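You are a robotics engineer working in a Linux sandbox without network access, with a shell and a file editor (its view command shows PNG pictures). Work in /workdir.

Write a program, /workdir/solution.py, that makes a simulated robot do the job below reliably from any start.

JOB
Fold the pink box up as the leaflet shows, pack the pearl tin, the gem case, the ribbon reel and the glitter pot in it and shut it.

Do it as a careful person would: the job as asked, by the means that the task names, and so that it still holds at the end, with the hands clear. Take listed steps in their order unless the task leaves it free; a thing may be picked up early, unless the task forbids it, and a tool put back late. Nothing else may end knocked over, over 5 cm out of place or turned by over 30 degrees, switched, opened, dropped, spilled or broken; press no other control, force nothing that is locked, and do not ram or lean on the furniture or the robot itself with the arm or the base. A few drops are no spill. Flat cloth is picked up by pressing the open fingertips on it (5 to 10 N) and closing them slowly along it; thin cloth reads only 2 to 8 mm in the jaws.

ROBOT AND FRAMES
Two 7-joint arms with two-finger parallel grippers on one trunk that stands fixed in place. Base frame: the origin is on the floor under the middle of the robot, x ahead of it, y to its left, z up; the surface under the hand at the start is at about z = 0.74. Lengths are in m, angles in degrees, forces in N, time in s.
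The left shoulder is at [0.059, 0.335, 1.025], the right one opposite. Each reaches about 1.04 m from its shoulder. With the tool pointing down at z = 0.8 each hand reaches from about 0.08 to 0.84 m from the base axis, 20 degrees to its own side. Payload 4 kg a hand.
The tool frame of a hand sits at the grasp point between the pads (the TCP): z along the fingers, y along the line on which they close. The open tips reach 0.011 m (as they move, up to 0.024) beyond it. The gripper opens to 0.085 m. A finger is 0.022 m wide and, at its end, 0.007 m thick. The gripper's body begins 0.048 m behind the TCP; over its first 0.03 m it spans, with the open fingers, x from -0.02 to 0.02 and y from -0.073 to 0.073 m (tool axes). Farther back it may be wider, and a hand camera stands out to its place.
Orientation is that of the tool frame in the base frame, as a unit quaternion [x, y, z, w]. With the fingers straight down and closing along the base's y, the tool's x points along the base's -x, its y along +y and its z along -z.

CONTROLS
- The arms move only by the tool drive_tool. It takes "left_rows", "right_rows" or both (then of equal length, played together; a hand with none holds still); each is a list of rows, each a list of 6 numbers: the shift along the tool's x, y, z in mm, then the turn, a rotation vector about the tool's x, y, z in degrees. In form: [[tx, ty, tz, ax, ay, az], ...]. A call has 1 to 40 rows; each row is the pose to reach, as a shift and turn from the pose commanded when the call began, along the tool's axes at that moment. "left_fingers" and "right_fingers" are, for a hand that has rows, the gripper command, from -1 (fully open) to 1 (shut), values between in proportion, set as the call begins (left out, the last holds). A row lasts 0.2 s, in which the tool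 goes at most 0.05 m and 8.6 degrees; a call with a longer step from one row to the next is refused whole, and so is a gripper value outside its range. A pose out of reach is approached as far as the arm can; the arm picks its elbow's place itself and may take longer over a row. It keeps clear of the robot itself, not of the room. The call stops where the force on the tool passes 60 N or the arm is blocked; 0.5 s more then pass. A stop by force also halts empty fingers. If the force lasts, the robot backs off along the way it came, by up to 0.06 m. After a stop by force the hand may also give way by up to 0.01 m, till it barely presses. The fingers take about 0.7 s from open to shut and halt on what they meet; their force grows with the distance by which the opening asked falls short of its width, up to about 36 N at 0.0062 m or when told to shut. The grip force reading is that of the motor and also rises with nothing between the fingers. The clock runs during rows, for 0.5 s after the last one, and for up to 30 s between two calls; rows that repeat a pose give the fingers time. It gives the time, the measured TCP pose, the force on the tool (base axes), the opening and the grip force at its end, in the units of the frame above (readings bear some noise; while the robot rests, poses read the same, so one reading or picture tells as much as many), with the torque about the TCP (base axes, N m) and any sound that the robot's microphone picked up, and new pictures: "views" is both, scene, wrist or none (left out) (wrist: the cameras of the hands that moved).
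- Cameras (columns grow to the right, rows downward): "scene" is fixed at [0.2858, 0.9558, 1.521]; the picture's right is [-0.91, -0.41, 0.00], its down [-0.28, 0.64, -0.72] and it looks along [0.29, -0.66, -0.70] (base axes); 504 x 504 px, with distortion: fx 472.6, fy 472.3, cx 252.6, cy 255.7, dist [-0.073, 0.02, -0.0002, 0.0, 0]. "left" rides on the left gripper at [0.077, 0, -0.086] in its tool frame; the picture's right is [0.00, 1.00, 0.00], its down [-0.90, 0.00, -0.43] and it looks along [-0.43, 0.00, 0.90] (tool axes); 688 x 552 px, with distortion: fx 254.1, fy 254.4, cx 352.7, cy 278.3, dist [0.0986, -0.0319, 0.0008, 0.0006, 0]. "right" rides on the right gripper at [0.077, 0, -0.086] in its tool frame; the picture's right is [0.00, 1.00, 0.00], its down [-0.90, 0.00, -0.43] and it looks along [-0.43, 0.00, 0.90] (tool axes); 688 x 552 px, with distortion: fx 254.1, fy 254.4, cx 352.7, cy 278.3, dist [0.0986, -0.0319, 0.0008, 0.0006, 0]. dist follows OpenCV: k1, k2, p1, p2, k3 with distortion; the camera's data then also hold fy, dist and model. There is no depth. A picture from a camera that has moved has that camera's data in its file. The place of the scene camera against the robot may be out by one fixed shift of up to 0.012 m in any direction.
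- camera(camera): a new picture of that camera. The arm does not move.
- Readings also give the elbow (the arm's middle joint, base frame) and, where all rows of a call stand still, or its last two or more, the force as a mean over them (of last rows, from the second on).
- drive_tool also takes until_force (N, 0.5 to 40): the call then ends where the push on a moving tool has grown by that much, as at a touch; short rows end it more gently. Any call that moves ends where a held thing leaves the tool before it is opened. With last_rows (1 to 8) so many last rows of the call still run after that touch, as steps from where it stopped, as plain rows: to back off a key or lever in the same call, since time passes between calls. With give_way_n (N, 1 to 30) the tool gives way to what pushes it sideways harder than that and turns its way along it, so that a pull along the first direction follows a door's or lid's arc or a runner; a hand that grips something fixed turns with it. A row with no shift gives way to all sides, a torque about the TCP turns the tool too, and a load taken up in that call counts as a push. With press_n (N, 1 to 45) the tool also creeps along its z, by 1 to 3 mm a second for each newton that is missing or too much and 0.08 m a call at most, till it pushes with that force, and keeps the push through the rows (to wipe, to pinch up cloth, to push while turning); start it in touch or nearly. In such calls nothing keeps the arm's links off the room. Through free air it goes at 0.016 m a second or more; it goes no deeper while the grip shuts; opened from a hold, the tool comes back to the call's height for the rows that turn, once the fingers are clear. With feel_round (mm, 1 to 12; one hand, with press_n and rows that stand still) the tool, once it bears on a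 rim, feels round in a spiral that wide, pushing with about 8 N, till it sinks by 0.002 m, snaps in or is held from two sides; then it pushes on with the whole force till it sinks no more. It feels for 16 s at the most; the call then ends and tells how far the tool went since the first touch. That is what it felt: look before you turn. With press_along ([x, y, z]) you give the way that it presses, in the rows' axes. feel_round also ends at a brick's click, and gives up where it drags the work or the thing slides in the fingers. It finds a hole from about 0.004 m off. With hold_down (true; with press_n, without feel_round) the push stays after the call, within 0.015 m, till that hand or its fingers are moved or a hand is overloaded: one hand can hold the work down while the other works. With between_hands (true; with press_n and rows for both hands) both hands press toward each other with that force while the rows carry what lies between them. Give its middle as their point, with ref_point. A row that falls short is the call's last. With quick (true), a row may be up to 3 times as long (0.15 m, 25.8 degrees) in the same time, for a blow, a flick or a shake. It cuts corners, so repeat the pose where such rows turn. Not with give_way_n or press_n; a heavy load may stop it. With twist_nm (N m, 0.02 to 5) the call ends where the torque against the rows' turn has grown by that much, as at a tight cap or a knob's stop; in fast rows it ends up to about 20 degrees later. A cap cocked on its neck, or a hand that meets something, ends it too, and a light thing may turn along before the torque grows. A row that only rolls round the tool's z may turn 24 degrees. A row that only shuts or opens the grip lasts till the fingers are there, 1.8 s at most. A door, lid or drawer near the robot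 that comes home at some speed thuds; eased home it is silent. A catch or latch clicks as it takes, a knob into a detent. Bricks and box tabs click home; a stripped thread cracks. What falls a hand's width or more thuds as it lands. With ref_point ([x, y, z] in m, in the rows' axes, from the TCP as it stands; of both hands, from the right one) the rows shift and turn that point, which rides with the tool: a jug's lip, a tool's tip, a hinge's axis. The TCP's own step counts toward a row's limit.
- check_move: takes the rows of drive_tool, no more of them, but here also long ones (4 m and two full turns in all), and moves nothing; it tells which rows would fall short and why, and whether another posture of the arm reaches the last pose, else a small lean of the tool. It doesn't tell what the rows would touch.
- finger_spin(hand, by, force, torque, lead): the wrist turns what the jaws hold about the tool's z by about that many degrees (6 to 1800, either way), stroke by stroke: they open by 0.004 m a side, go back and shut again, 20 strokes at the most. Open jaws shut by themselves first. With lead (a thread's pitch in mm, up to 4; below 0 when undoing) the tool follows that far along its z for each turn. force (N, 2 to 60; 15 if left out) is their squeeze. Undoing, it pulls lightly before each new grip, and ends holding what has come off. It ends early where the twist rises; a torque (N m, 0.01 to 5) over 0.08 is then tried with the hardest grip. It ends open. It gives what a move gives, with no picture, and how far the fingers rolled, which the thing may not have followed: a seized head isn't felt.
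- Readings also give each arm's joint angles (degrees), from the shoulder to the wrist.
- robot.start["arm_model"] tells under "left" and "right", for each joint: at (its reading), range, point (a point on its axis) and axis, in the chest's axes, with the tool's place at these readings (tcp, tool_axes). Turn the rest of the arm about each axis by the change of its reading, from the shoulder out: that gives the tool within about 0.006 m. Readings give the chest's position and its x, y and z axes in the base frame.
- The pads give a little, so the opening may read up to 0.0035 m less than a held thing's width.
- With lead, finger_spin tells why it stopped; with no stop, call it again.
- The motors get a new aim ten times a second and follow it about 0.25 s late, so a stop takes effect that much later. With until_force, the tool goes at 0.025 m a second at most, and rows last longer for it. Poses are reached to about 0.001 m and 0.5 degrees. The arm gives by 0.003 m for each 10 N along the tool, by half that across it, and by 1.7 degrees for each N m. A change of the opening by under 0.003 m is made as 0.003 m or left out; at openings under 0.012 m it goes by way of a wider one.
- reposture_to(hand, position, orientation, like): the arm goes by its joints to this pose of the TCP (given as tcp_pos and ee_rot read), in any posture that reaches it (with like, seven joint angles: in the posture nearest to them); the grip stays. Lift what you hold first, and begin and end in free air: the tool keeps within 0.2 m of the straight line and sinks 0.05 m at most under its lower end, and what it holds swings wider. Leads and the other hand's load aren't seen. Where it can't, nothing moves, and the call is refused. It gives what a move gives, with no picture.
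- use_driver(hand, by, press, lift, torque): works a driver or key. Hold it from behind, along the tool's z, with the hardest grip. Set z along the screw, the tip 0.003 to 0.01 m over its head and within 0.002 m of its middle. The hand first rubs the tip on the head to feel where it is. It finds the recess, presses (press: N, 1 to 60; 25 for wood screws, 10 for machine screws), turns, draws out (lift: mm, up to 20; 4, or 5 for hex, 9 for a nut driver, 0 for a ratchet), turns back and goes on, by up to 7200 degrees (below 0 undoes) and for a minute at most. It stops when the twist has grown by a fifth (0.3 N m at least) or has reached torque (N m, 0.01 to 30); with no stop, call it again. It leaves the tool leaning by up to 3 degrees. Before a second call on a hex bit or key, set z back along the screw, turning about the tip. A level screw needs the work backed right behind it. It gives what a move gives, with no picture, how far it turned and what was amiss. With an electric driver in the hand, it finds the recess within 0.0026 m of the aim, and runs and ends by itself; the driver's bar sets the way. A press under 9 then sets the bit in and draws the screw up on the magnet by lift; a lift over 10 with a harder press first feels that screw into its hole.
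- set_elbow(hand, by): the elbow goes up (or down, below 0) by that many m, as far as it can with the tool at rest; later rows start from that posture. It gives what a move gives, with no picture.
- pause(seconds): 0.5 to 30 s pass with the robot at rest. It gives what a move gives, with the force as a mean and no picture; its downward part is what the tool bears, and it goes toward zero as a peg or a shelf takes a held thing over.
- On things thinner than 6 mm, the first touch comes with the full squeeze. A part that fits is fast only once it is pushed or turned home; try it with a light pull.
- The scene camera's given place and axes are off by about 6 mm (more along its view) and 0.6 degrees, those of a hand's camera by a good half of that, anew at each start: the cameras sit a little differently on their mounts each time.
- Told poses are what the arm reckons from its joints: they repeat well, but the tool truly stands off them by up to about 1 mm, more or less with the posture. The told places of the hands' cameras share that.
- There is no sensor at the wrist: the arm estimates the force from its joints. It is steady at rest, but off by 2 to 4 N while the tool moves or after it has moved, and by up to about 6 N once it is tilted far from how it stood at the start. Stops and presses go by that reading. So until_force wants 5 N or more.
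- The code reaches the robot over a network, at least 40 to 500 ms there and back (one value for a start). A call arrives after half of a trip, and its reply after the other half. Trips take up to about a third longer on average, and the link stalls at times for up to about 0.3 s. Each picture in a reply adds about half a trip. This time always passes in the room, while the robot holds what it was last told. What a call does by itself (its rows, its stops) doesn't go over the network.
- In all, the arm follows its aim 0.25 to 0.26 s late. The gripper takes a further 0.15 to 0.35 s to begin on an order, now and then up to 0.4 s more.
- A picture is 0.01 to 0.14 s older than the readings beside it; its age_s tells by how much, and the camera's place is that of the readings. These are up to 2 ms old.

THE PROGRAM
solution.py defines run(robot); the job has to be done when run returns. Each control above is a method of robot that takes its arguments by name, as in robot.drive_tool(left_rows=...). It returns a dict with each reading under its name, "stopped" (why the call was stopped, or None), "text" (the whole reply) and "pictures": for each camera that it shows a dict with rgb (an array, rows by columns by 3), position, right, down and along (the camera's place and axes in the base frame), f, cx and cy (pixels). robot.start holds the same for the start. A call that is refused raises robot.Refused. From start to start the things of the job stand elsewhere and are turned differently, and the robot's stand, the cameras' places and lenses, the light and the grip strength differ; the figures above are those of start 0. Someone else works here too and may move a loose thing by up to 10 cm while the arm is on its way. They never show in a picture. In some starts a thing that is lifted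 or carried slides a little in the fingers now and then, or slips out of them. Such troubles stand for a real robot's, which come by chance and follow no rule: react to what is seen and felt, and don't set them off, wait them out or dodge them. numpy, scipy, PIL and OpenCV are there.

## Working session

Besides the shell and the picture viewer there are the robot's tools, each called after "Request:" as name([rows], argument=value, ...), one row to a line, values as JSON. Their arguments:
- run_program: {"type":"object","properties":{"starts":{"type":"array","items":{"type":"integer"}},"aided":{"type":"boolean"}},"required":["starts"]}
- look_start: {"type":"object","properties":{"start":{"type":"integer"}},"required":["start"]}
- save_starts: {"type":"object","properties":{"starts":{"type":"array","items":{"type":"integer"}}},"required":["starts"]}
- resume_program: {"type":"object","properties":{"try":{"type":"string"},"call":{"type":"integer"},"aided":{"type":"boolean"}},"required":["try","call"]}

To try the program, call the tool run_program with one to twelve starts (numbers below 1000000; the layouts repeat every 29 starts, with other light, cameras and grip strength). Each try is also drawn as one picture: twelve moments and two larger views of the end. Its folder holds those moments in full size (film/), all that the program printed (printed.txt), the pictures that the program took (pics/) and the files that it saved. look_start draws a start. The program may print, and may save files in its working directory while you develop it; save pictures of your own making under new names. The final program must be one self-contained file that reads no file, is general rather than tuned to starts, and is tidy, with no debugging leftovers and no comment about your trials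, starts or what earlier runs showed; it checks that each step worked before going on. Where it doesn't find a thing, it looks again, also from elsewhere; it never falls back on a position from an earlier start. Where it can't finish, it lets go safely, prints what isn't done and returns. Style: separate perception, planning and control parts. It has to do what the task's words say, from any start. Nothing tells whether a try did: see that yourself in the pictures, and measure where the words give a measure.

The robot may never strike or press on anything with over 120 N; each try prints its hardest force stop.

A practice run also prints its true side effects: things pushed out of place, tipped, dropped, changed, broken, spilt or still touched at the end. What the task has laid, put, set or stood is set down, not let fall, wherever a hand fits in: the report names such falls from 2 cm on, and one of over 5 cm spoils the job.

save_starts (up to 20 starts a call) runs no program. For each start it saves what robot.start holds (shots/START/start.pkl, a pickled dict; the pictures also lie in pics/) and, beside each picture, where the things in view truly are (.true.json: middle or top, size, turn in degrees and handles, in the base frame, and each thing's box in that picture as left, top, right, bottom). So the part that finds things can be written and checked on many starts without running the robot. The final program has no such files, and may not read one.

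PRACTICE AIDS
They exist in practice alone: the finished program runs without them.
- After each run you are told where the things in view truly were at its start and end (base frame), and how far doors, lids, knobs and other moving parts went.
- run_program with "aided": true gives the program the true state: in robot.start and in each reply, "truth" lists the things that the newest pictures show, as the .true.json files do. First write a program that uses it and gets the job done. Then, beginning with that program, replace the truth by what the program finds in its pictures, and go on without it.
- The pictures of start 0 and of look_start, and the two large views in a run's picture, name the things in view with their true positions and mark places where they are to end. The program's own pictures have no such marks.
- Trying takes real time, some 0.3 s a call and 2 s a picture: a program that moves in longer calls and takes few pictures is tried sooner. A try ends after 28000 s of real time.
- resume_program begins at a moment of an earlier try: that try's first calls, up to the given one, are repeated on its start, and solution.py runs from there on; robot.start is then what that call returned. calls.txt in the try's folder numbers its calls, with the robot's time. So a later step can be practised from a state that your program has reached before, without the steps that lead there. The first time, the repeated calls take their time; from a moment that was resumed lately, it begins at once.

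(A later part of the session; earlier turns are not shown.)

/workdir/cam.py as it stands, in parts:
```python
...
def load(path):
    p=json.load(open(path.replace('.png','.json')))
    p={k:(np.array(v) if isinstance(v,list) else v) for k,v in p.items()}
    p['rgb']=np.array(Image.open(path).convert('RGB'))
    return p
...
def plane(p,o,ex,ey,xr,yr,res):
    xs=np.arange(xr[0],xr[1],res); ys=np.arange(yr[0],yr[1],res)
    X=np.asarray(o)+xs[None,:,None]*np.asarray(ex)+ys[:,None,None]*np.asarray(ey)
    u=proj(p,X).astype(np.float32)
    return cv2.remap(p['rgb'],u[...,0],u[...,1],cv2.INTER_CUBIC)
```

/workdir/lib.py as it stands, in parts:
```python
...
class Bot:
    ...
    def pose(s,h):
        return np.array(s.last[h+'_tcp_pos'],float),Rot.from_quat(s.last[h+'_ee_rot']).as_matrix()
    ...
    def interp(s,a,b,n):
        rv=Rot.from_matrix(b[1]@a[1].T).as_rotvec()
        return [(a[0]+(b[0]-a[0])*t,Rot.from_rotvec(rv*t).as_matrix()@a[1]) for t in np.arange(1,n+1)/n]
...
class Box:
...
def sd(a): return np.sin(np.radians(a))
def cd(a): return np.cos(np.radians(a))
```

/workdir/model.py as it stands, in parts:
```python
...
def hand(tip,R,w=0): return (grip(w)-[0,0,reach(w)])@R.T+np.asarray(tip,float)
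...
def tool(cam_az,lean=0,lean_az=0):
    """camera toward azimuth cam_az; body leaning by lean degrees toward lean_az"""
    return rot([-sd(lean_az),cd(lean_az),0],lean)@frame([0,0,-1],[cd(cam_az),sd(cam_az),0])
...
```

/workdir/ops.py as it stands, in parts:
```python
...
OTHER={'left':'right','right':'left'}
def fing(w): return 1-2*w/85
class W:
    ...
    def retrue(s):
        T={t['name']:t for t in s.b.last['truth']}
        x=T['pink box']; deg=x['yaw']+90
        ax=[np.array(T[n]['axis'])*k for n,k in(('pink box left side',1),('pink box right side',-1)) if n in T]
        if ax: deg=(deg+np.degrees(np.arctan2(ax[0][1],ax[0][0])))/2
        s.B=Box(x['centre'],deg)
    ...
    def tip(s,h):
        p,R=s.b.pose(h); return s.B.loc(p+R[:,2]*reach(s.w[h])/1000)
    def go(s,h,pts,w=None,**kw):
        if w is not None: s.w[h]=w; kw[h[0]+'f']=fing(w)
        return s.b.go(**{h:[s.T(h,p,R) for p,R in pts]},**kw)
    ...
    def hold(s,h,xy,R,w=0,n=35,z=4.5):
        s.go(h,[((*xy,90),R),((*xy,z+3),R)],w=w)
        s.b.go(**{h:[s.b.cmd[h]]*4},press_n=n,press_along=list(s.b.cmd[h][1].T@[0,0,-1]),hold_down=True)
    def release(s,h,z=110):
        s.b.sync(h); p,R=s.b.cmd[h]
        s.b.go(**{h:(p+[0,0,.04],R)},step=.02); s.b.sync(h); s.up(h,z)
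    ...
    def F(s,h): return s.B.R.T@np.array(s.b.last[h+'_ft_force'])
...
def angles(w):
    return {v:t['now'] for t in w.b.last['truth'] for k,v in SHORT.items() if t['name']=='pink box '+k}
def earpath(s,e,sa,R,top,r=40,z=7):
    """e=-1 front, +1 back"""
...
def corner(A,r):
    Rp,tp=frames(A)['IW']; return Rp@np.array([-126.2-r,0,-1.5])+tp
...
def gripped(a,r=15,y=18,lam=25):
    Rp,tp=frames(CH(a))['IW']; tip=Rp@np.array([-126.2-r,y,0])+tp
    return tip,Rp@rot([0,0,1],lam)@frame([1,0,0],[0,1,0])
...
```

```bash
cd /workdir; cat > tmp/top.py <<'E'
import sys; sys.path.insert(0,'/workdir')
import cam, numpy as np, cv2
from PIL import Image
ims=[]
for s in range(29):
    p=cam.load(f'shots/{s}/pics/000_scene.png')
    im=cam.plane(p,(1.15,.75,.74),(0,-1,0),(-1,0,0),(0,1.2),(0,1.08),.005)
    cv2.putText(im,str(s),(2,14),0,.5,(255,255,0),1)
    for y in(0,.25): cv2.line(im,(int((.75-y)/.005),0),(int((.75-y)/.005),216),(0,255,0),1)
    for x in(.47,.76): cv2.line(im,(0,int((1.15-x)/.005)),(240,int((1.15-x)/.005)),(0,255,0),1)
    ims.append(im[:216,:240])
ims.append(ims[0]*0)
Image.fromarray(np.vstack([np.hstack(ims[i*6:i*6+6]) for i in range(5)])).save('tmp/top.png')
E
python tmp/top.py
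```

```text
(no output)
```

View /workdir/tmp/top.png

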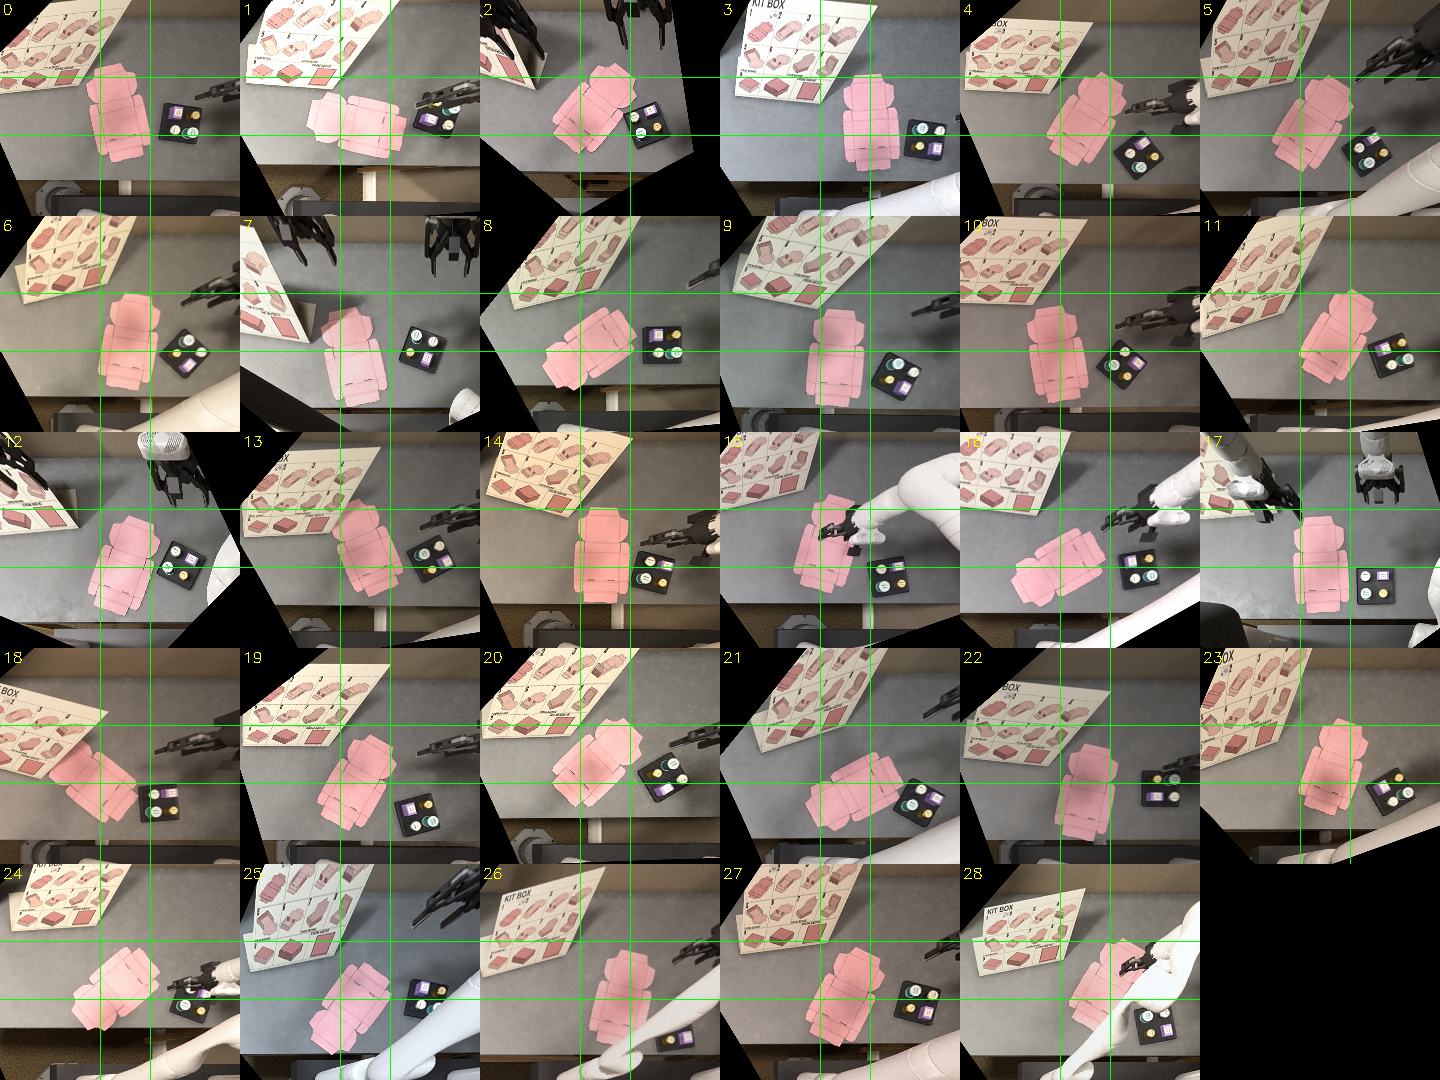

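```bash
cd /workdir; cat > ops2.py <<'E'
from ops import *
AZ={'left':90,'right':-90}
def home(w):
    w.b.go(left=[(np.array([.45,.3,1.0]),tool(a)) for a in(180,270,360,450)],right=[(np.array([.45,-.15,1.0]),tool(a)) for a in(180,90,0,-90)],lf=1,rf=1)
    w.w={'left':0,'right':0}
def foldflat(w,P,hinge,az,L,top,N,r=32):
    o=np.array([cd(az),sd(az),0]); h=np.array([*hinge,0.]); R=tool(az)
    pt=lambda u,z:(h+o*(u+11)+[0,0,z],R)
    w.go(P,[pt(L+8,15),pt(L+6,-.6)],step=.03)
    def arc(a):
        d=np.interp(a,[0,20,65],[9,8,3])
        return pt(L*cd(a)-d,-.6+(L-np.interp(a,[0,20,65],[6,5,4]))*sd(a))
    w.go(P,[arc(0)],step=.005); print('edge',round((w.tip(P)-h)@o-11-L,1),np.round(w.F(P)))
    w.go(P,[arc(a) for a in range(4,41,4)],step=.01); w.st('lift')
    over=lambda a:pt(r*cd(a)+1.5*sd(a)-3*sd(a),1.5+r*sd(a)-1.5*cd(a)+1.5*cd(a))
    A=list(range(100,top,10))+[top]
    w.go(P,[arc(a) for a in range(45,66,5)]+[pt(3,r+4)]+[over(a) for a in A[:-2]],step=.01); w.st('mid')
    w.go(P,[over(a) for a in A[-2:]],step=.005); w.st('over')
    w.go(P,[over(a) for a in A[::-1][1:]]+[pt(12,r+4),pt(18,110)],step=.03); w.st('free')
def side2(w,s,top=158):
    P='left' if s>0 else 'right'; H=OTHER[P]
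    w.go(P,[((0,s*160,110),tool(s*90))])
    w.hold(H,(0,-s*25),tool(-s*90,15,-s*90))
    foldflat(w,P,(0,s*86.5),s*90,48.5,top,'LS' if s>0 else 'RS')
    w.release(H)
def ear2(w,s,e,top=150,sa=None):
    P='left' if s>0 else 'right'; H=OTHER[P]
    sa=sa or angles(w)['LS' if s>0 else 'RS']
    R=tool(s*90)
    path=earpath(s,e,sa,R,top)
    print(np.round(path[0]),np.round(path[-1]))
    st=path[0]+[0,s*8,0]
    w.go(P,[((st[0],st[1],110),R)])
    w.hold(H,(-e*25,-s*30),tool(-s*90,15,-s*90),n=25)
    w.go(P,[(st,R)],step=.03)
    w.go(P,[(p,R) for p in path],step=.02); w.st('over')
    w.go(P,[(p,R) for p in path[::-1][1:5]]+[(path[-6]+[0,0,100],R)],step=.02); w.st('free')
    w.release(H)
E
cat > solution.py <<'E'
import sys; sys.path.insert(0,'/workdir')
from ops2 import *
def run(robot):
    w=W(robot); home(w)
    R=tool(-90)
    w.hold('right',(0,0),R,w=70,n=10,z=3)
    B2=Box((.47,.16),-5); p0,R0=w.b.cmd['right']; D=B2.R@w.B.R.T
    w.b.go(right=(B2.o+D@(p0-w.B.o),D@R0),step=.015,turn=5,press_n=10,press_along=[0,0,1])
    w.release('right'); w.retrue(); w.go('right',[((0,-60,110),R)],w=0); w.st('shoved')
    side2(w,1); w.retrue(); side2(w,-1); w.retrue()
    ear2(w,1,-1); w.retrue(); ear2(w,-1,-1)
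E
```

```text
(no output)
```

Request:
run_program(starts=[9], aided=true)

```text
start 9: the program ran to its end; ended at 100 s after 47 calls; force stops 0; side effects: none; picture: runs/033_start9/film.png
truly, at the start (base frame, m): pink box middle [0.382, 0.194, 0.741], turned -94.0 degrees; pearl tin middle [0.371, -0.152, 0.754], turned 153.0 degrees; pink box inside top [0.383, 0.194, 0.743], turned -94.0 degrees; gem case middle [0.296, -0.114, 0.754], turned 153.0 degrees; ribbon reel middle [0.409, -0.078, 0.754], turned 153.0 degrees; glitter pot middle [0.335, -0.039, 0.754], turned 153.0 degrees; pink box back wall middle [0.477, 0.187, 0.741], turned to -0.0 degrees (shut 90.0, open 0.0); pink box left back ear middle [0.484, 0.298, 0.741], turned to 0.0 degrees (shut 90.0, open 0.0); pink box lid middle [0.567, 0.181, 0.741], turned to 0.0 degrees (shut 90.0, open 0.0); pink box left lid wing middle [0.577, 0.281, 0.741], turned to 0.0 degrees (shut 90.0, open 0.0); pink box left side middle [0.389, 0.304, 0.741], turned to 0.0 degrees (shut 90.0, open 0.0); pink box right back ear middle [0.469, 0.077, 0.741], turned to 0.0 degrees (shut 90.0, open 0.0); pink box right lid wing middle [0.564, 0.081, 0.741], turned to 0.0 degrees (shut 90.0, open 0.0); pink box lid flap middle [0.653, 0.175, 0.741], turned to 0.0 degrees (shut 90.0, open 0.0); pink box right side middle [0.374, 0.083, 0.741], turned to 0.0 degrees (shut 90.0, open 0.0); supplies tray middle [0.353, -0.096, 0.745], turned 153.0 degrees
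truly, at the end (base frame, m): pink box middle [0.444, 0.171, 0.741], turned -93.0 degrees; pearl tin middle [0.371, -0.152, 0.754], turned 153.0 degrees; pink box inside top [0.446, 0.171, 0.743], turned -93.0 degrees; gem case middle [0.296, -0.114, 0.754], turned 153.0 degrees; ribbon reel middle [0.409, -0.078, 0.754], turned 153.0 degrees; glitter pot middle [0.335, -0.039, 0.754], turned 153.0 degrees; pink box right front ear middle [0.366, 0.11, 0.772], turned to 76.9 degrees (shut 90.0, open 0.0); pink box left side middle [0.448, 0.263, 0.765], turned to 77.5 degrees (shut 90.0, open 0.0); pink box wall top middle [0.321, 0.177, 0.742], turned to -0.0 degrees (shut 90.0, open 0.0); pink box front wall middle [0.348, 0.176, 0.742], turned to 0.1 degrees (shut 90.0, open 0.0); pink box left back ear middle [0.543, 0.263, 0.764], turned to -10.5 degrees (shut 90.0, open 0.0); pink box left front ear middle [0.372, 0.239, 0.771], turned to 77.0 degrees (shut 90.0, open 0.0); pink box inner wall middle [0.294, 0.178, 0.742], turned to -0.0 degrees (shut 90.0, open 0.0); pink box back wall middle [0.54, 0.166, 0.742], turned to 0.0 degrees (shut 90.0, open 0.0); pink box right side middle [0.439, 0.079, 0.765], turned to 75.6 degrees (shut 90.0, open 0.0); pink box right back ear middle [0.534, 0.07, 0.764], turned to -9.0 degrees (shut 90.0, open 0.0)
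truly, parts that move: pink box back wall turns from 90 (shut) to 0 (open) degrees: -0 at the start, -0 to 0.2 on the way, 0 at the end; pink box left back ear turns from 90 (shut) to 0 (open) degrees: 0 at the start, -21.5 to 0.3 on the way, -10.5 at the end; pink box lid turns from 90 (shut) to 0 (open) degrees: 0 at the start, -0.1 to 0 on the way, -0 at the end; pink box left lid wing turns from 90 (shut) to 0 (open) degrees: 0 at the start, 0 to 0 on the way, 0 at the end; pink box left side turns from 90 (shut) to 0 (open) degrees: 0 at the start, 0 to 145.2 on the way, 77.5 at the end; pink box right back ear turns from 90 (shut) to 0 (open) degrees: 0 at the start, -19.2 to 0.3 on the way, -9 at the end; pink box right lid wing turns from 90 (shut) to 0 (open) degrees: 0 at the start, 0 to 0 on the way, 0 at the end; pink box lid flap turns from 90 (shut) to 0 (open) degrees: 0 at the start, 0 to 0 on the way, 0 at the end
STOPPED stopped in row 2 (right hand): the held thing left the tool; the commanded pose is now the measured one
## shoved  ([0.441, 0.169], -3.0, 0) F [-2  1  0] [ 0 -1 -2]
edge -0.4 [-3. 18.  3.]
## lift LS=39 ([0.441, 0.169], -3.0, 0) F [-2 12  5] [ -8 -12  34]
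## mid LS=137 LFE=-4 LBE=-4 ([0.442, 0.17], -3.0, 0) F [-1  7  7] [ -7 -10  34]
## over LS=145 LFE=-22 LBE=-22 ([0.442, 0.17], -3.0, 0) F [-3 12 19] [-6 -9 33]
## free LS=77 LFE=-10 LBE=-10 ([0.443, 0.17], -3.0, 0) F [-2  0  1] [-7 -9 34]
t=42.0 right p=[0.4395 0.1376 0.7859] err=[ -1.9  -2.6 -21.8] aerr=0.7 F=[0.1, 1.5, -0.7] w=0.0 q=[  42   49   -6   86   -9   35 -132]
edge -0.4 [ -3. -14.   5.]
## lift LS=77 RS=34 LFE=-10 LBE=-10 ([0.442, 0.17], -3.0, 0) F [-5  3 36] [ -2 -13   1]
## mid LS=77 RS=136 LFE=-10 RFE=-3 LBE=-10 RBE=-3 ([0.442, 0.17], -3.0, 0) F [-5  3 36] [-2 -7  6]
## over LS=77 RS=144 LFE=-10 RFE=-19 LBE=-10 RBE=-19 ([0.442, 0.17], -3.0, 0) F [-5  3 36] [ -5 -13  15]
## free LS=77 RS=77 LFE=-10 RFE=-9 LBE=-10 RBE=-9 ([0.442, 0.17], -3.0, 0) F [-5  3 36] [-1 -1 -2]
[-108.  109.    7.] [-42.  54.   7.]
## over LS=92 RS=77 LFE=152 RFE=-9 LBE=-10 RBE=-9 ([0.444, 0.171], -3.0, 0) F [-3 -1  3] [-5 -6 24]
## free LS=78 RS=77 LFE=77 RFE=-9 LBE=-10 RBE=-9 ([0.444, 0.171], -3.0, 0) F [-2  0  1] [-5 -6 24]
[-108. -109.    7.] [-42. -55.   7.]
## over LS=78 RS=82 LFE=77 RFE=147 LBE=-10 RBE=-9 ([0.444, 0.171], -3.0, 0) F [-5  2 26] [-2 -1  0]
## free LS=78 RS=76 LFE=77 RFE=77 LBE=-10 RBE=-9 ([0.444, 0.171], -3.0, 0) F [-5  2 26] [ 1 -1 -2]
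```

```bash
cd /workdir; for i in 016 017 018 019 020 021 026 027; do echo "== $i"; grep -v '^t=' runs/${i}_start9/printed.txt | sed -e 's/ LBE=[-0-9]*//; s/(\[.*\], [-0-9.]*, [0-9]*) F \[[^]]*\]//' | tail -16; done
```

```text
== 016
## edge LS=81 RS=79 LFE=90 RFE=94  [-9 -2  3]
## lift FW=9 LS=81 RS=79 WT=11 IW=10 LFE=90 RFE=94  [-8 -2  1]
## lift FW=19 LS=81 RS=79 WT=33 IW=14 LFE=90 RFE=94  [-4  0  0]
## free FW=3 LS=81 RS=79 WT=10 IW=-1 LFE=90 RFE=94  [-1  0 -2]
[-195.055     0.4695   12.1709]
== 017

## (-46, 60) FW=72 LS=81 RS=79 WT=79 IW=11 LFE=93 RFE=97  [-1 -2  2]

## (-38, 53) FW=80 LS=83 RS=82 WT=79 IW=11 LFE=103 RFE=108  [ 0 -2  6]

## (-30, 40) FW=89 LS=90 RS=91 WT=85 IW=11 LFE=113 RFE=120  [-1 -3 10]

## (-35, 25) FW=90 LS=91 RS=92 WT=86 IW=11 LFE=114 RFE=121  [ 3 -6 30]

## (-48, 14) FW=86 LS=91 RS=92 WT=91 IW=9 LFE=108 RFE=117  [14 -6 44]

## (-55, 12) FW=82 LS=91 RS=92 WT=95 IW=8 LFE=100 RFE=112  [18 -6 46]

## (-60, 12) FW=81 LS=91 RS=92 WT=94 IW=10 LFE=89 RFE=111  [24 -6 45]

## free FW=76 LS=86 RS=84 WT=86 IW=8 LFE=89 RFE=99  [-1  0  2]
== 018
 [-127.    0.   58.]
 [-116.    0.   67.]
 [-103.    0.   74.]
 [ -90.    0.   78.]
 [ -75.    0.   80.]]
## up FW=90 LS=81 RS=79 WT=5 IW=4 LFE=90 RFE=94  [-3 -1 -1]
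## (-62, 73, 15) FW=94 LS=80 RS=78 WT=13 IW=10 LFE=117 RFE=111  [-3  1  4]
## (-45, 65, 5) FW=102 LS=71 RS=74 WT=30 IW=12 LFE=138 RFE=147  [-3  0  4]
## (-32, 57, 0) FW=102 LS=70 RS=72 WT=31 IW=12 LFE=140 RFE=147  [-4 -2  2]
## (-22, 50, 0) FW=106 LS=67 RS=68 WT=45 IW=11 LFE=147 RFE=150  [-6  0  1]
## (-22, 38, 0) FW=108 LS=66 RS=66 WT=58 IW=10 LFE=152 RFE=152  [-1 -2  8]
## (-29, 24, 0) FW=109 LS=64 RS=64 WT=108 IW=4 LFE=171 RFE=171  [ 2 -4 12]
## (-41, 16, 0) FW=63 LS=64 RS=64 WT=148 IW=8 LFE=154 RFE=154  [ 2 -2  2]
## (-52, 14, 0) FW=38 LS=64 RS=64 WT=155 IW=8 LFE=135 RFE=135  [ 2 -3  2]
## (-58, 14, 0) FW=27 LS=64 RS=64 WT=156 IW=7 LFE=126 RFE=125  [-1  1  1]
## free FW=45 LS=65 RS=64 WT=88 IW=1 LFE=95 RFE=97  [-1  0  0]
== 019
holder [34.7286 -1.1037  4.8636]
180 0 60 0 right hand would fall short: row 19, 20, 21, 22, 23, 24, 25, 26, 27, 28, 29, 30, 31, 32, 33 (row 19: the arm would meet the other arm; short by 0.005 m and 0.0 degrees; no clear posture reaches the last pose from here; it does with the tool turned by [10.0, -11.0, 0.0] degrees about the base axes)
{-120: 105, -105: 90, -90: 76, -75: 62, -60: 48, -45: 34, -30: 20, -15: 11, 0: 1, 15: 0}
180 10 60 0 right hand would fall short: row 30, 31, 32, 33 (row 30: the arm would meet the other arm; short by 0.005 m and 0.0 degrees; no clear posture reaches the last pose from here; it does with the tool turned by [15.0, -1.0, 3.0] degrees about the base axes)
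{-120: 129, -105: 115, -90: 101, -75: 86, -60: 72, -45: 58, -30: 44, -15: 31, 0: 20, 15: 5}
180 20 60 0 every row is in reach
{-120: 143, -105: 128, -90: 114, -75: 99, -60: 85, -45: 71, -30: 58, -15: 44, 0: 30, 15: 16}
180 0 20 0 right hand would fall short: row 27, 28, 29, 30, 31, 32, 33 (row 27: the arm would meet the other arm; short by 0.005 m and 0.0 degrees; no clear posture reaches the last pose from here; it does with the tool turned by [15.0, -1.0, 0.0] degrees about the base axes)
{-120: 94, -105: 79, -90: 64, -75: 49, -60: 35, -45: 21, -30: 6, -15: 2, 0: 0, 15: 1}
180 0 60 -40 right hand would fall short: row 26, 27, 28, 29, 30, 31, 32, 33 (row 26: the arm would meet the other arm; short by 0.005 m and 0.0 degrees; no clear posture reaches the last pose from here; it does with the tool turned by [11.0, 10.0, 0.0] degrees about the base axes)
{-120: 105, -105: 90, -90: 76, -75: 62, -60: 48, -45: 34, -30: 20, -15: 11, 0: 6, 15: 1}
90 0 60 0 right hand would fall short: row 19, 20, 21, 22, 23, 24, 25, 26, 27, 28, 29, 30, 31, 32, 33 (row 19: the arm would meet the other arm; short by 0.005 m and 0.0 degrees; no clear posture reaches the last pose from here; it does with the tool turned by [15.0, -1.0, 0.0] degrees about the base axes)
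{-120: 83, -105: 68, -90: 54, -75: 39, -60: 25, -45: 11, -30: 1, -15: 0, 0: 1, 15: 1}
0 0 60 0 right hand would fall short: row 19, 20, 21, 22, 23, 24, 25, 26, 27, 28, 29, 30, 31, 32, 33 (row 19: the arm would meet the other arm; short by 0.005 m and 0.0 degrees; no clear posture reaches the last pose from here; it does with the tool turned by [30.0, -2.0, 0.0] degrees about the base axes)
{-120: 51, -105: 37, -90: 23, -75: 9, -60: 1, -45: 1, -30: 1, -15: 0, 0: 1, 15: 0}
dict_keys(['stopped', 'text', 'right hand would fall short', 'truth', 'pictures'])
== 020
[[-171.    0.   29.]
 [-157.    0.   49.]
 [-142.    0.   59.]
 [-125.    0.   64.]]
## curl LS=81 RS=79 LFE=59 RFE=58  [ 0 -1 -2]
## [-94.   0.  67.] LS=81 RS=79 LFE=59 RFE=58  [ 0 -1 -2]
## [-62.   0.  62.] LS=81 RS=79 LFE=59 RFE=58  [ 0 -1 -1]
## [-44.   0.  53.] LS=81 RS=79 LFE=59 RFE=58  [ 0 -2 -3]
## (-32, 52) LS=81 RS=79 LFE=59 RFE=58  [-2 -1  0]
## (-21, 48) LS=81 RS=79 LFE=59 RFE=58  [0 0 0]
## (-21, 38) LS=81 RS=79 LFE=59 RFE=58  [ 0 -1  0]
## (-29, 24) LS=81 RS=79 LFE=59 RFE=58  [-1 -2  0]
## (-41, 16) LS=81 RS=79 LFE=59 RFE=58  [ 1 -1  0]
## (-52, 14) LS=81 RS=79 LFE=59 RFE=58  [ 2 -1 -2]
## (-58, 14) LS=81 RS=79 LFE=59 RFE=58  [ 1 -2  0]
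## free LS=81 RS=79 LFE=59 RFE=58  [ 0 -1 -2]
== 021
[[-170.    0.   28.]
 [-156.    0.   48.]
 [-141.    0.   58.]
 [-124.    0.   63.]]
## curl FW=56 LS=66 RS=66 WT=9 IW=8 LFE=72 RFE=73  [-4  0 -1]
## [-94.   0.  67.] FW=77 LS=66 RS=66 WT=7 IW=6 LFE=84 RFE=84  [-3  0  0]
## [-62.   0.  62.] FW=101 LS=65 RS=65 WT=12 IW=6 LFE=121 RFE=122  [-6 -2  2]
## [-44.   0.  53.] FW=110 LS=62 RS=62 WT=37 IW=9 LFE=152 RFE=152  [-8 -2  5]
## (-32, 52) FW=112 LS=59 RS=59 WT=46 IW=10 LFE=151 RFE=151  [-4  1  4]
## (-21, 48) FW=113 LS=57 RS=57 WT=52 IW=11 LFE=152 RFE=152  [-2  0  4]
## (-21, 38) FW=115 LS=56 RS=56 WT=64 IW=10 LFE=157 RFE=157  [ 0 -1  7]
## (-29, 24) FW=116 LS=54 RS=54 WT=106 IW=6 LFE=171 RFE=171  [ 3 -2  5]
## (-41, 16) FW=111 LS=58 RS=58 WT=116 IW=2 LFE=171 RFE=171  [11 -3 17]
## (-52, 14) FW=64 LS=62 RS=60 WT=156 IW=8 LFE=151 RFE=150  [1 0 4]
## (-58, 14) FW=53 LS=62 RS=61 WT=157 IW=11 LFE=141 RFE=139  [ 3 -2  0]
## free FW=53 LS=62 RS=61 WT=157 IW=11 LFE=141 RFE=140  [ 0 -2 -1]
== 026
free 0.8 1.2 1.3 slip -4.0 x -190.2 F 0.6 -2.6
in 0.4 1.2 1.3 slip -3.0 x -181.1 F -6.1 0.4
lift 9.6 6.3 5.5 slip -2.7 x -177.3 F -5.7 -3.5
lift 19.8 10.6 9.4 slip -2.6 x -167.5 F -5.9 1.0
lift 33.9 11.3 10.0 slip -2.6 x -152.1 F -5.4 1.9
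lift 49.1 11.0 9.8 slip -3.8 x -131.6 F -3.9 2.9
free 20.0 0.5 0.7 slip 4.7 x -206.1 F 0.9 -0.9
Traceback (most recent call last):
  File "solution.py", line 6, in run
    if angles(w)['FW']<8: return
       ~~~~~~~~~^^^^^^
KeyError: 'FW'
== 027
STOPPED stopped in row 3 (right hand): the held thing left the tool; the commanded pose is now the measured one
## ((-74.5, 38), 15) FW=84 LS=81 RS=79 WT=-1 IW=38 LFE=90 RFE=94  [-2 -3  0]
## ((-74.5, 36), 0) FW=87 LS=81 RS=79 IW=38 LFE=90 RFE=94  [-3 -1  0]
## ((-74.5, 22), 0) FW=86 LS=81 RS=79 IW=39 LFE=90 RFE=94  [-3 -1  3]
## ((-87, 14), 0) FW=72 LS=81 RS=78 WT=1 IW=54 LFE=90 RFE=94  [-5 -2  9]
## pinch FW=91 LS=80 RS=78 WT=-6 IW=10 LFE=97 RFE=96  [-8 -9 23]
 force: [-8.01, -9.27, 24.78]
right_ft_torque: [0.48, 0.19, -0.06]
right_grip_width: 0.0031
right_grasp_force: 27.6
right_joint angles: [37.1, 64.5, -48.0, 64.6, 45.6, 68.7, 2.0]
right_elbow: [0.366, -0.108, 1.2101]
right joints allow a turn about the tool's z of: [230.0, -180.0]
chest position: [-0.001, -0.0006, 1.0249]
chest axes: [[1.0, 0.0, 0.0011], [0.0, 1.0, 0.0005], [-0.0011, -0.0005, 1.0]]
## free FW=50 LS=80 RS=78 WT=1 IW=41 LFE=90 RFE=94  [ 0 -2 -1]
```

```bash
cd /workdir; cat >> ops2.py <<'E'
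def info(w,t,P='right'):
    A=angles(w); L=w.b.last
    print(t,' '.join(f"{k}={A[k]:.0f}" for k in ('FW','WT','IW','LS','RS','LFE','RFE') if k in A),'F',np.round(w.F(P)).astype(int),'tip',np.round(w.tip(P)).astype(int),round(L[P+'_grip_width']*1000,1),*[l for l in L['text'].split(chr(10)) if 'click' in l or 'sound' in l or 'hear' in l])
def f0(w):
    w.go('left',[((42,40,110),tool(0,27,45))])
    w.go('right',[((-100,-100,110),tool(0)),((-170,-50,110),tool(90)),((-195,0,90),tool(180))])
    w.hold('left',(42,12),tool(0,27,45),w=0,z=8)
def f2b(w):
    P='right'
    c,R=gripped((45,0,0)); back=-R[:,2]*13
    w.go(P,[(c+back+[-40,0,10],R),(c+back+[-35,0,-6],R),(c+back+[-10,0,-6],R),(c+back,R)],w=85,step=.02)
    w.w[P]=0; w.b.go(right=[w.b.cmd[P]]*2,rf=1); info(w,'grip')
    def g(a,comp):
        c,R=gripped(a); return c+comp*np.array([cd(a[0]),0,-sd(a[0])]),R
    for a,comp in(((45,0,0),0),((52,25,10),4),((45,55,10),4),((30,85,10),3),((15,105,10),2)):
        w.go(P,[g(a,comp)],step=.01,turn=6); info(w,a)
    w.go(P,[g(a,0) for a in((30,80,5),(42,55,0))],step=.01,turn=6); info(w,'back')
    c,R=gripped((42,55,0))
    w.b.go(right=[w.b.cmd[P]]*2,rf=fing(40)); w.w[P]=40
    w.go(P,[(c-R[:,2]*55,R)],step=.02); info(w,'free')
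def f3b(w):
    P='right'; wd=30
    def T2(p,tau,wd=wd): return vee((p[0]-wd*cd(tau),p[1]-wd*sd(tau)),tau,wd)
    w.go(P,[vee((-170,110),20,wd),T2((-135,42),48)],w=wd,step=.03)
    w.go(P,[T2(corner(CH((a,66,4)),15)[[0,2]],48) for a in(15,30,45,60,72)],step=.01); info(w,'up')
    for x,z,tau in((-62,63,45),(-56,57,40),(-54,51,35),(-53,46,30),(-53,41,25),(-55,36,15),(-58,32,5)):
        w.go(P,[T2((x,z),tau)],step=.006,turn=6); info(w,(x,z))
        if np.linalg.norm(w.F(P))>30: return
    w.go(P,[vee((-68.2,28),0,0)]*6,w=0,step=.003); info(w,'pinch')
    w.go(P,[vee((-68.2,30),0,0)]*4+[vee((-68.2,100),0,0)],w=40); info(w,'free')
E
cat > solution.py <<'E'
import sys; sys.path.insert(0,'/workdir')
from ops2 import *
def run(robot):
    w=W(robot); w.retrue()
    f0(w); f1(w); f2b(w); f3b(w); w.b.cam('right')
E
```

```text
(no output)
```

Request:
resume_program(try="033_start9", call=47, aided=true)

```text
start 9: the program ran to its end; ended at 172 s after 38 calls; force stops 0; side effects: kit box is still touched; picture: runs/034_start9/film.png
truly, at the start (base frame, m): pink box middle [0.382, 0.194, 0.741], turned -94.0 degrees; pearl tin middle [0.371, -0.152, 0.754], turned 153.0 degrees; pink box inside top [0.383, 0.194, 0.743], turned -94.0 degrees; gem case middle [0.296, -0.114, 0.754], turned 153.0 degrees; ribbon reel middle [0.409, -0.078, 0.754], turned 153.0 degrees; glitter pot middle [0.335, -0.039, 0.754], turned 153.0 degrees; pink box back wall middle [0.477, 0.187, 0.741], turned to -0.0 degrees (shut 90.0, open 0.0); pink box left back ear middle [0.484, 0.298, 0.741], turned to 0.0 degrees (shut 90.0, open 0.0); pink box lid middle [0.567, 0.181, 0.741], turned to 0.0 degrees (shut 90.0, open 0.0); pink box left lid wing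 middle [0.577, 0.281, 0.741], turned to 0.0 degrees (shut 90.0, open 0.0); pink box left side middle [0.389, 0.304, 0.741], turned to 0.0 degrees (shut 90.0, open 0.0); pink box right back ear middle [0.469, 0.077, 0.741], turned to 0.0 degrees (shut 90.0, open 0.0); pink box right lid wing middle [0.564, 0.081, 0.741], turned to 0.0 degrees (shut 90.0, open 0.0); pink box lid flap middle [0.653, 0.175, 0.741], turned to 0.0 degrees (shut 90.0, open 0.0); pink box right side middle [0.374, 0.083, 0.741], turned to 0.0 degrees (shut 90.0, open 0.0); supplies tray middle [0.353, -0.096, 0.745], turned 153.0 degrees
truly, at the end (base frame, m): pink box middle [0.448, 0.17, 0.741], turned -93.0 degrees; pearl tin middle [0.371, -0.152, 0.754], turned 153.0 degrees; pink box inside top [0.45, 0.17, 0.743], turned -93.0 degrees; gem case middle [0.296, -0.114, 0.754], turned 153.0 degrees; ribbon reel middle [0.409, -0.078, 0.754], turned 153.0 degrees; glitter pot middle [0.335, -0.039, 0.754], turned 153.0 degrees; pink box back wall middle [0.544, 0.165, 0.741], turned to 0.3 degrees (shut 90.0, open 0.0); pink box inner wall middle [0.348, 0.175, 0.805], turned to 4.6 degrees (shut 90.0, open 0.0); pink box left side middle [0.453, 0.261, 0.765], turned to 77.5 degrees (shut 90.0, open 0.0); pink box left back ear middle [0.548, 0.261, 0.764], turned to -10.4 degrees (shut 90.0, open 0.0); pink box wall top middle [0.343, 0.175, 0.779], turned to 52.3 degrees (shut 90.0, open 0.0); pink box front wall middle [0.36, 0.174, 0.758], turned to 44.4 degrees (shut 90.0, open 0.0); pink box right front ear middle [0.37, 0.11, 0.771], turned to 77.0 degrees (shut 90.0, open 0.0); pink box left front ear middle [0.377, 0.237, 0.771], turned to 77.1 degrees (shut 90.0, open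 0.0); pink box right side middle [0.444, 0.078, 0.765], turned to 77.1 degrees (shut 90.0, open 0.0); pink box right back ear middle [0.538, 0.069, 0.764], turned to -8.9 degrees (shut 90.0, open 0.0)
truly, parts that move: pink box back wall turns from 90 (shut) to 0 (open) degrees: -0 at the start, -0 to 0.3 on the way, 0.3 at the end; pink box left back ear turns from 90 (shut) to 0 (open) degrees: 0 at the start, -21.5 to 0.3 on the way, -10.4 at the end; pink box lid turns from 90 (shut) to 0 (open) degrees: 0 at the start, -0.3 to 0 on the way, -0.3 at the end; pink box left lid wing turns from 90 (shut) to 0 (open) degrees: 0 at the start, 0 to 0 on the way, 0 at the end; pink box left side turns from 90 (shut) to 0 (open) degrees: 0 at the start, 0 to 145.2 on the way, 77.5 at the end; pink box right back ear turns from 90 (shut) to 0 (open) degrees: 0 at the start, -19.2 to 0.3 on the way, -8.9 at the end; pink box right lid wing turns from 90 (shut) to 0 (open) degrees: 0 at the start, 0 to 0 on the way, 0 at the end; pink box lid flap turns from 90 (shut) to 0 (open) degrees: 0 at the start, 0 to 0 on the way, 0 at the end
edge 1.0487688350095823 [-11.7515  -3.2051   3.3   ]
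lift 9.0 8.6 7.8 slip -0.4 x -176.7 F -8.7 0.3
free 0.9 1.3 1.3 slip -4.1 x -190.5 F -0.2 2.0
in 0.9 1.2 1.3 slip -4.1 x -181.1 F -7.6 3.5
lift 9.6 6.3 5.4 slip -3.8 x -177.3 F -3.2 -0.4
lift 20.0 10.2 9.0 slip -3.5 x -167.5 F -6.1 -2.1
lift 33.5 11.2 9.9 slip -3.4 x -152.5 F -3.4 0.3
lift 49.6 11.1 9.9 slip -4.9 x -131.1 F -2.6 1.3
free 20.1 0.6 0.7 slip 4.0 x -207.1 F 0.2 -0.5
grip FW=42 WT=2 IW=1 LS=77 RS=76 LFE=77 RFE=77 F [-1  0 -1] tip [-122   17   50] 3.1
(45, 0, 0) FW=42 WT=2 IW=1 LS=77 RS=76 LFE=77 RFE=77 F [-1 -1 -1] tip [-121   17   51] 3.1
(52, 25, 10) FW=48 WT=25 IW=14 LS=77 RS=76 LFE=77 RFE=77 F [-6 -5  6] tip [-104   18   61] 3.1
(45, 55, 10) FW=39 WT=58 IW=13 LS=77 RS=76 LFE=77 RFE=77 F [-3 -3  3] tip [-99  17  55] 2.9
(30, 85, 10) FW=25 WT=86 IW=13 LS=77 RS=76 LFE=77 RFE=77 F [-2  0  1] tip [-99  17  43] 2.9
(15, 105, 10) FW=12 WT=104 IW=13 LS=77 RS=76 LFE=77 RFE=77 F [1 0 2] tip [-101   17   32] 2.9
back FW=36 WT=57 IW=3 LS=77 RS=76 LFE=77 RFE=77 F [ 0 -2 -2] tip [-105   17   55] 2.9
free FW=23 WT=52 IW=3 LS=77 RS=76 LFE=77 RFE=77 F [-1 -1 -2] tip [-99  -6 104] 40.0
up FW=58 WT=76 IW=5 LS=76 RS=74 LFE=79 RFE=78 F [-6  0  1] tip [-85   5  53] 30.4
(-62, 63) FW=69 WT=70 IW=5 LS=75 RS=74 LFE=84 RFE=85 F [-3 -1  0] tip [-76   5  56] 30.4
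(-56, 57) FW=76 WT=73 IW=5 LS=76 RS=75 LFE=95 RFE=96 F [-5 -1  4] tip [-70   5  54] 30.7
(-54, 51) FW=78 WT=79 IW=6 LS=80 RS=79 LFE=102 RFE=104 F [-2 -1  5] tip [-66   5  51] 30.7
(-53, 46) FW=80 WT=86 IW=7 LS=85 RS=84 LFE=107 RFE=109 F [ 0 -1  7] tip [-64   5  48] 30.7
(-53, 41) FW=78 WT=95 IW=8 LS=90 RS=91 LFE=104 RFE=107 F [-1  0  8] tip [-65   5  45] 30.7
(-55, 36) FW=78 WT=95 IW=9 LS=91 RS=91 LFE=104 RFE=107 F [-2 -7 16] tip [-66   5  47] 31.2
(-58, 32) FW=78 WT=94 IW=11 LS=91 RS=91 LFE=104 RFE=107 F [ 0 -7 24] tip [-66   5  50] 31.2
pinch FW=80 WT=91 IW=17 LS=90 RS=92 LFE=89 RFE=108 F [-4 -6 25] tip [-64   6  50] 27.3
free FW=44 WT=52 IW=5 LS=78 RS=77 LFE=77 RFE=77 F [ 1  0 -1] tip [-68   5 104] 39.5
```

```bash
cd /workdir; tail -22 runs/034_start9/calls.txt | cut -c1-150; cat >> ops2.py <<'E'
def cpt(a,s,off=4):
    """point off the outer face of the front chain, s mm from the wall's foot"""
    p=np.array([-71.5,1.5]); th=0
    for ang,L in zip(a,(48.1,6.6,99)):
        th+=ang; d=np.array([-cd(th),sd(th)]); k=min(s,L); p=p+d*k; s-=k
        if s<=1e-9: break
    return p+off*np.array([-sd(th),-cd(th)])
def f3c(w):
    P='right'
    def T2(c,tau,wd): return vee((c[0]-(wd+3.15)*cd(tau),c[1]-(wd+3.15)*sd(tau)),tau,wd)
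    wd=38
    w.go(P,[vee((-170,110),20,wd),T2((-135,44),48,wd)],w=wd,step=.03)
    w.go(P,[T2(cpt(a,s)+[2,0],48,wd) for a,s in(((20,56,2),72),((32,60,2),68),((45,60,2),64),((58,55,0),52),((70,52,0),45),((80,52,0),44),((86,52,0),44))],step=.01); info(w,'up')
    w.go(P,[T2(cpt(a,s)+[2,-1],48,wd) for a,s in(((86,52,0),48),((86,52,0),52),((86,55,0),62),((86,62,2),77))],step=.008); info(w,'out')
    for a,tau,wd,dx,dz in(((87,76,4),42,38,0,-2),((88,92,8),35,38,0,-4),((89,92,25),28,34,-2,-4),((89,92,45),15,28,-4,-3),((89,92,68),0,20,-3,-1)):
        w.go(P,[T2(cpt(a,77)+[dx,dz],tau,wd)],step=.006,turn=5,w=wd); info(w,a)
        if np.linalg.norm(w.F(P))>30: return
    w.go(P,[vee((-68.2,24),0,0)]*6,w=0,step=.003); info(w,'pinch')
    w.go(P,[vee((-68.2,26),0,0)]*4+[vee((-68.2,100),0,0)],w=40); info(w,'free')
E
cat > solution.py <<'E'
import sys; sys.path.insert(0,'/workdir')
from ops2 import *
def run(robot):
    w=W(robot); w.retrue()
    f3c(w); w.b.cam('right')
E
```

```text
64 137.2 s drive_tool
65 139.7 s drive_tool
66 140.7 s drive_tool
67 143.4 s drive_tool
68 145.1 s drive_tool
69 146.6 s drive_tool
70 147.8 s drive_tool
71 149.9 s drive_tool
72 151.7 s drive_tool
73 153.2 s drive_tool
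74 155.9 s drive_tool
75 158.7 s drive_tool
76 159.9 s drive_tool
77 161.2 s drive_tool
78 162.1 s drive_tool
79 163.1 s drive_tool
80 164.1 s drive_tool
81 165.4 s drive_tool
82 166.6 s drive_tool
83 169.1 s drive_tool
84 171.6 s drive_tool
85 171.9 s camera
```

Request:
resume_program(try="034_start9", call=73, aided=true)

```text
start 9: the program ran to its end; ended at 174 s after 11 calls; force stops 0; side effects: kit box is still touched; picture: runs/035_start9/film.png
truly, at the start (base frame, m): pink box middle [0.382, 0.194, 0.741], turned -94.0 degrees; pearl tin middle [0.371, -0.152, 0.754], turned 153.0 degrees; pink box inside top [0.383, 0.194, 0.743], turned -94.0 degrees; gem case middle [0.296, -0.114, 0.754], turned 153.0 degrees; ribbon reel middle [0.409, -0.078, 0.754], turned 153.0 degrees; glitter pot middle [0.335, -0.039, 0.754], turned 153.0 degrees; pink box back wall middle [0.477, 0.187, 0.741], turned to -0.0 degrees (shut 90.0, open 0.0); pink box left back ear middle [0.484, 0.298, 0.741], turned to 0.0 degrees (shut 90.0, open 0.0); pink box lid middle [0.567, 0.181, 0.741], turned to 0.0 degrees (shut 90.0, open 0.0); pink box left lid wing middle [0.577, 0.281, 0.741], turned to 0.0 degrees (shut 90.0, open 0.0); pink box left side middle [0.389, 0.304, 0.741], turned to 0.0 degrees (shut 90.0, open 0.0); pink box right back ear middle [0.469, 0.077, 0.741], turned to 0.0 degrees (shut 90.0, open 0.0); pink box right lid wing middle [0.564, 0.081, 0.741], turned to 0.0 degrees (shut 90.0, open 0.0); pink box lid flap middle [0.653, 0.175, 0.741], turned to 0.0 degrees (shut 90.0, open 0.0); pink box right side middle [0.374, 0.083, 0.741], turned to 0.0 degrees (shut 90.0, open 0.0); supplies tray middle [0.353, -0.096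, 0.745], turned 153.0 degrees
truly, at the end (base frame, m): pink box middle [0.448, 0.17, 0.741], turned -93.0 degrees; pearl tin middle [0.371, -0.152, 0.754], turned 153.0 degrees; pink box inside top [0.45, 0.17, 0.743], turned -93.0 degrees; gem case middle [0.296, -0.114, 0.754], turned 153.0 degrees; ribbon reel middle [0.409, -0.078, 0.754], turned 153.0 degrees; glitter pot middle [0.335, -0.039, 0.754], turned 153.0 degrees; pink box back wall middle [0.544, 0.165, 0.741], turned to 0.3 degrees (shut 90.0, open 0.0); pink box inner wall middle [0.368, 0.174, 0.794], turned to 56.6 degrees (shut 90.0, open 0.0); pink box left side middle [0.453, 0.26, 0.765], turned to 80.1 degrees (shut 90.0, open 0.0); pink box left back ear middle [0.548, 0.26, 0.764], turned to -10.4 degrees (shut 90.0, open 0.0); pink box wall top middle [0.346, 0.175, 0.781], turned to 51.0 degrees (shut 90.0, open 0.0); pink box front wall middle [0.361, 0.174, 0.76], turned to 49.1 degrees (shut 90.0, open 0.0); pink box right front ear middle [0.372, 0.111, 0.77], turned to 79.7 degrees (shut 90.0, open 0.0); pink box left front ear middle [0.378, 0.236, 0.77], turned to 79.4 degrees (shut 90.0, open 0.0); pink box right side middle [0.444, 0.079, 0.765], turned to 80.0 degrees (shut 90.0, open 0.0); pink box right back ear middle [0.538, 0.07, 0.764], turned to -8.9 degrees (shut 90.0, open 0.0)
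truly, parts that move: pink box back wall turns from 90 (shut) to 0 (open) degrees: -0 at the start, -0 to 0.3 on the way, 0.3 at the end; pink box left back ear turns from 90 (shut) to 0 (open) degrees: 0 at the start, -10.5 to 0 on the way, -10.4 at the end; pink box lid turns from 90 (shut) to 0 (open) degrees: 0 at the start, -0.3 to 0 on the way, -0.3 at the end; pink box left lid wing turns from 90 (shut) to 0 (open) degrees: 0 at the start, 0 to 0 on the way, 0 at the end; pink box left side turns from 90 (shut) to 0 (open) degrees: 0 at the start, 0 to 91.8 on the way, 80.1 at the end; pink box right back ear turns from 90 (shut) to 0 (open) degrees: 0 at the start, -9 to 0 on the way, -8.9 at the end; pink box right lid wing turns from 90 (shut) to 0 (open) degrees: 0 at the start, 0 to 0 on the way, 0 at the end; pink box lid flap turns from 90 (shut) to 0 (open) degrees: 0 at the start, 0 to 0 on the way, 0 at the end
up FW=58 WT=97 IW=5 LS=79 RS=77 LFE=101 RFE=104 F [-8 -3  9] tip [-96   5  37] 38.0
out FW=77 WT=71 IW=5 LS=78 RS=77 LFE=94 RFE=95 F [-5  0  2] tip [-69   5  52] 37.7
(87, 76, 4) FW=82 WT=72 IW=6 LS=79 RS=79 LFE=101 RFE=102 F [-3  0  4] tip [-65   6  50] 38.0
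(88, 92, 8) FW=85 WT=89 IW=8 LS=89 RS=89 LFE=105 RFE=107 F [-1 -2  4] tip [-61   6  41] 37.7
(89, 92, 25) FW=84 WT=94 IW=9 LS=92 RS=92 LFE=102 RFE=104 F [-2  0  9] tip [-62   6  40] 35.6
(89, 92, 45) FW=84 WT=93 IW=13 LS=92 RS=92 LFE=102 RFE=103 F [ 3 -3 15] tip [-61   6  44] 32.0
(89, 92, 68) FW=84 WT=81 IW=32 LS=92 RS=92 LFE=101 RFE=102 F [ 3 -5 17] tip [-62   6  46] 29.9
pinch FW=89 WT=39 IW=110 LS=85 RS=86 LFE=90 RFE=90 F [ 0 -4 16] tip [-64   7  39] 17.9
free FW=49 WT=51 IW=57 LS=80 RS=80 LFE=79 RFE=80 F [ 0 -1 -1] tip [-69   5 104] 40.0
```

```bash
cd /workdir; cat >> ops2.py <<'E'
def f4(w):
    P='right'; H='left'
    w.release(H); info(w,'rel')
    R=tool(90,35,90)
    w.go(H,[((-67,60,90),R),((-67,60,66),R)])
    print('gap',gap(hand((-67,60,56),R,0),hand(w.tip(P),w.B.R.T@w.b.pose(P)[1],18)))
    w.b.go(left=[w.b.cmd[H]]*6,press_n=30,press_along=list(w.b.cmd[H][1].T@[0,0,-1]),hold_down=True); info(w,'press',H)
    for wd in(22,0,16,0):
        w.go(P,[vee((-68.2,24),0,0)]*5,w=wd); info(w,wd); print(w.tip(H),w.F(H))
    w.go(P,[vee((-68.2,26),0,0)]*4+[vee((-68.2,100),0,0)],w=40); info(w,'open')
    w.release(H); info(w,'free')
E
cat > solution.py <<'E'
import sys; sys.path.insert(0,'/workdir')
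from ops2 import *
def run(robot):
    w=W(robot); w.retrue()
    f4(w); w.b.cam('right')
E
tail -4 runs/035_start9/calls.txt
```

```text
81 167.4 s drive_tool
82 169.8 s drive_tool
83 173.2 s drive_tool
84 173.4 s camera
```

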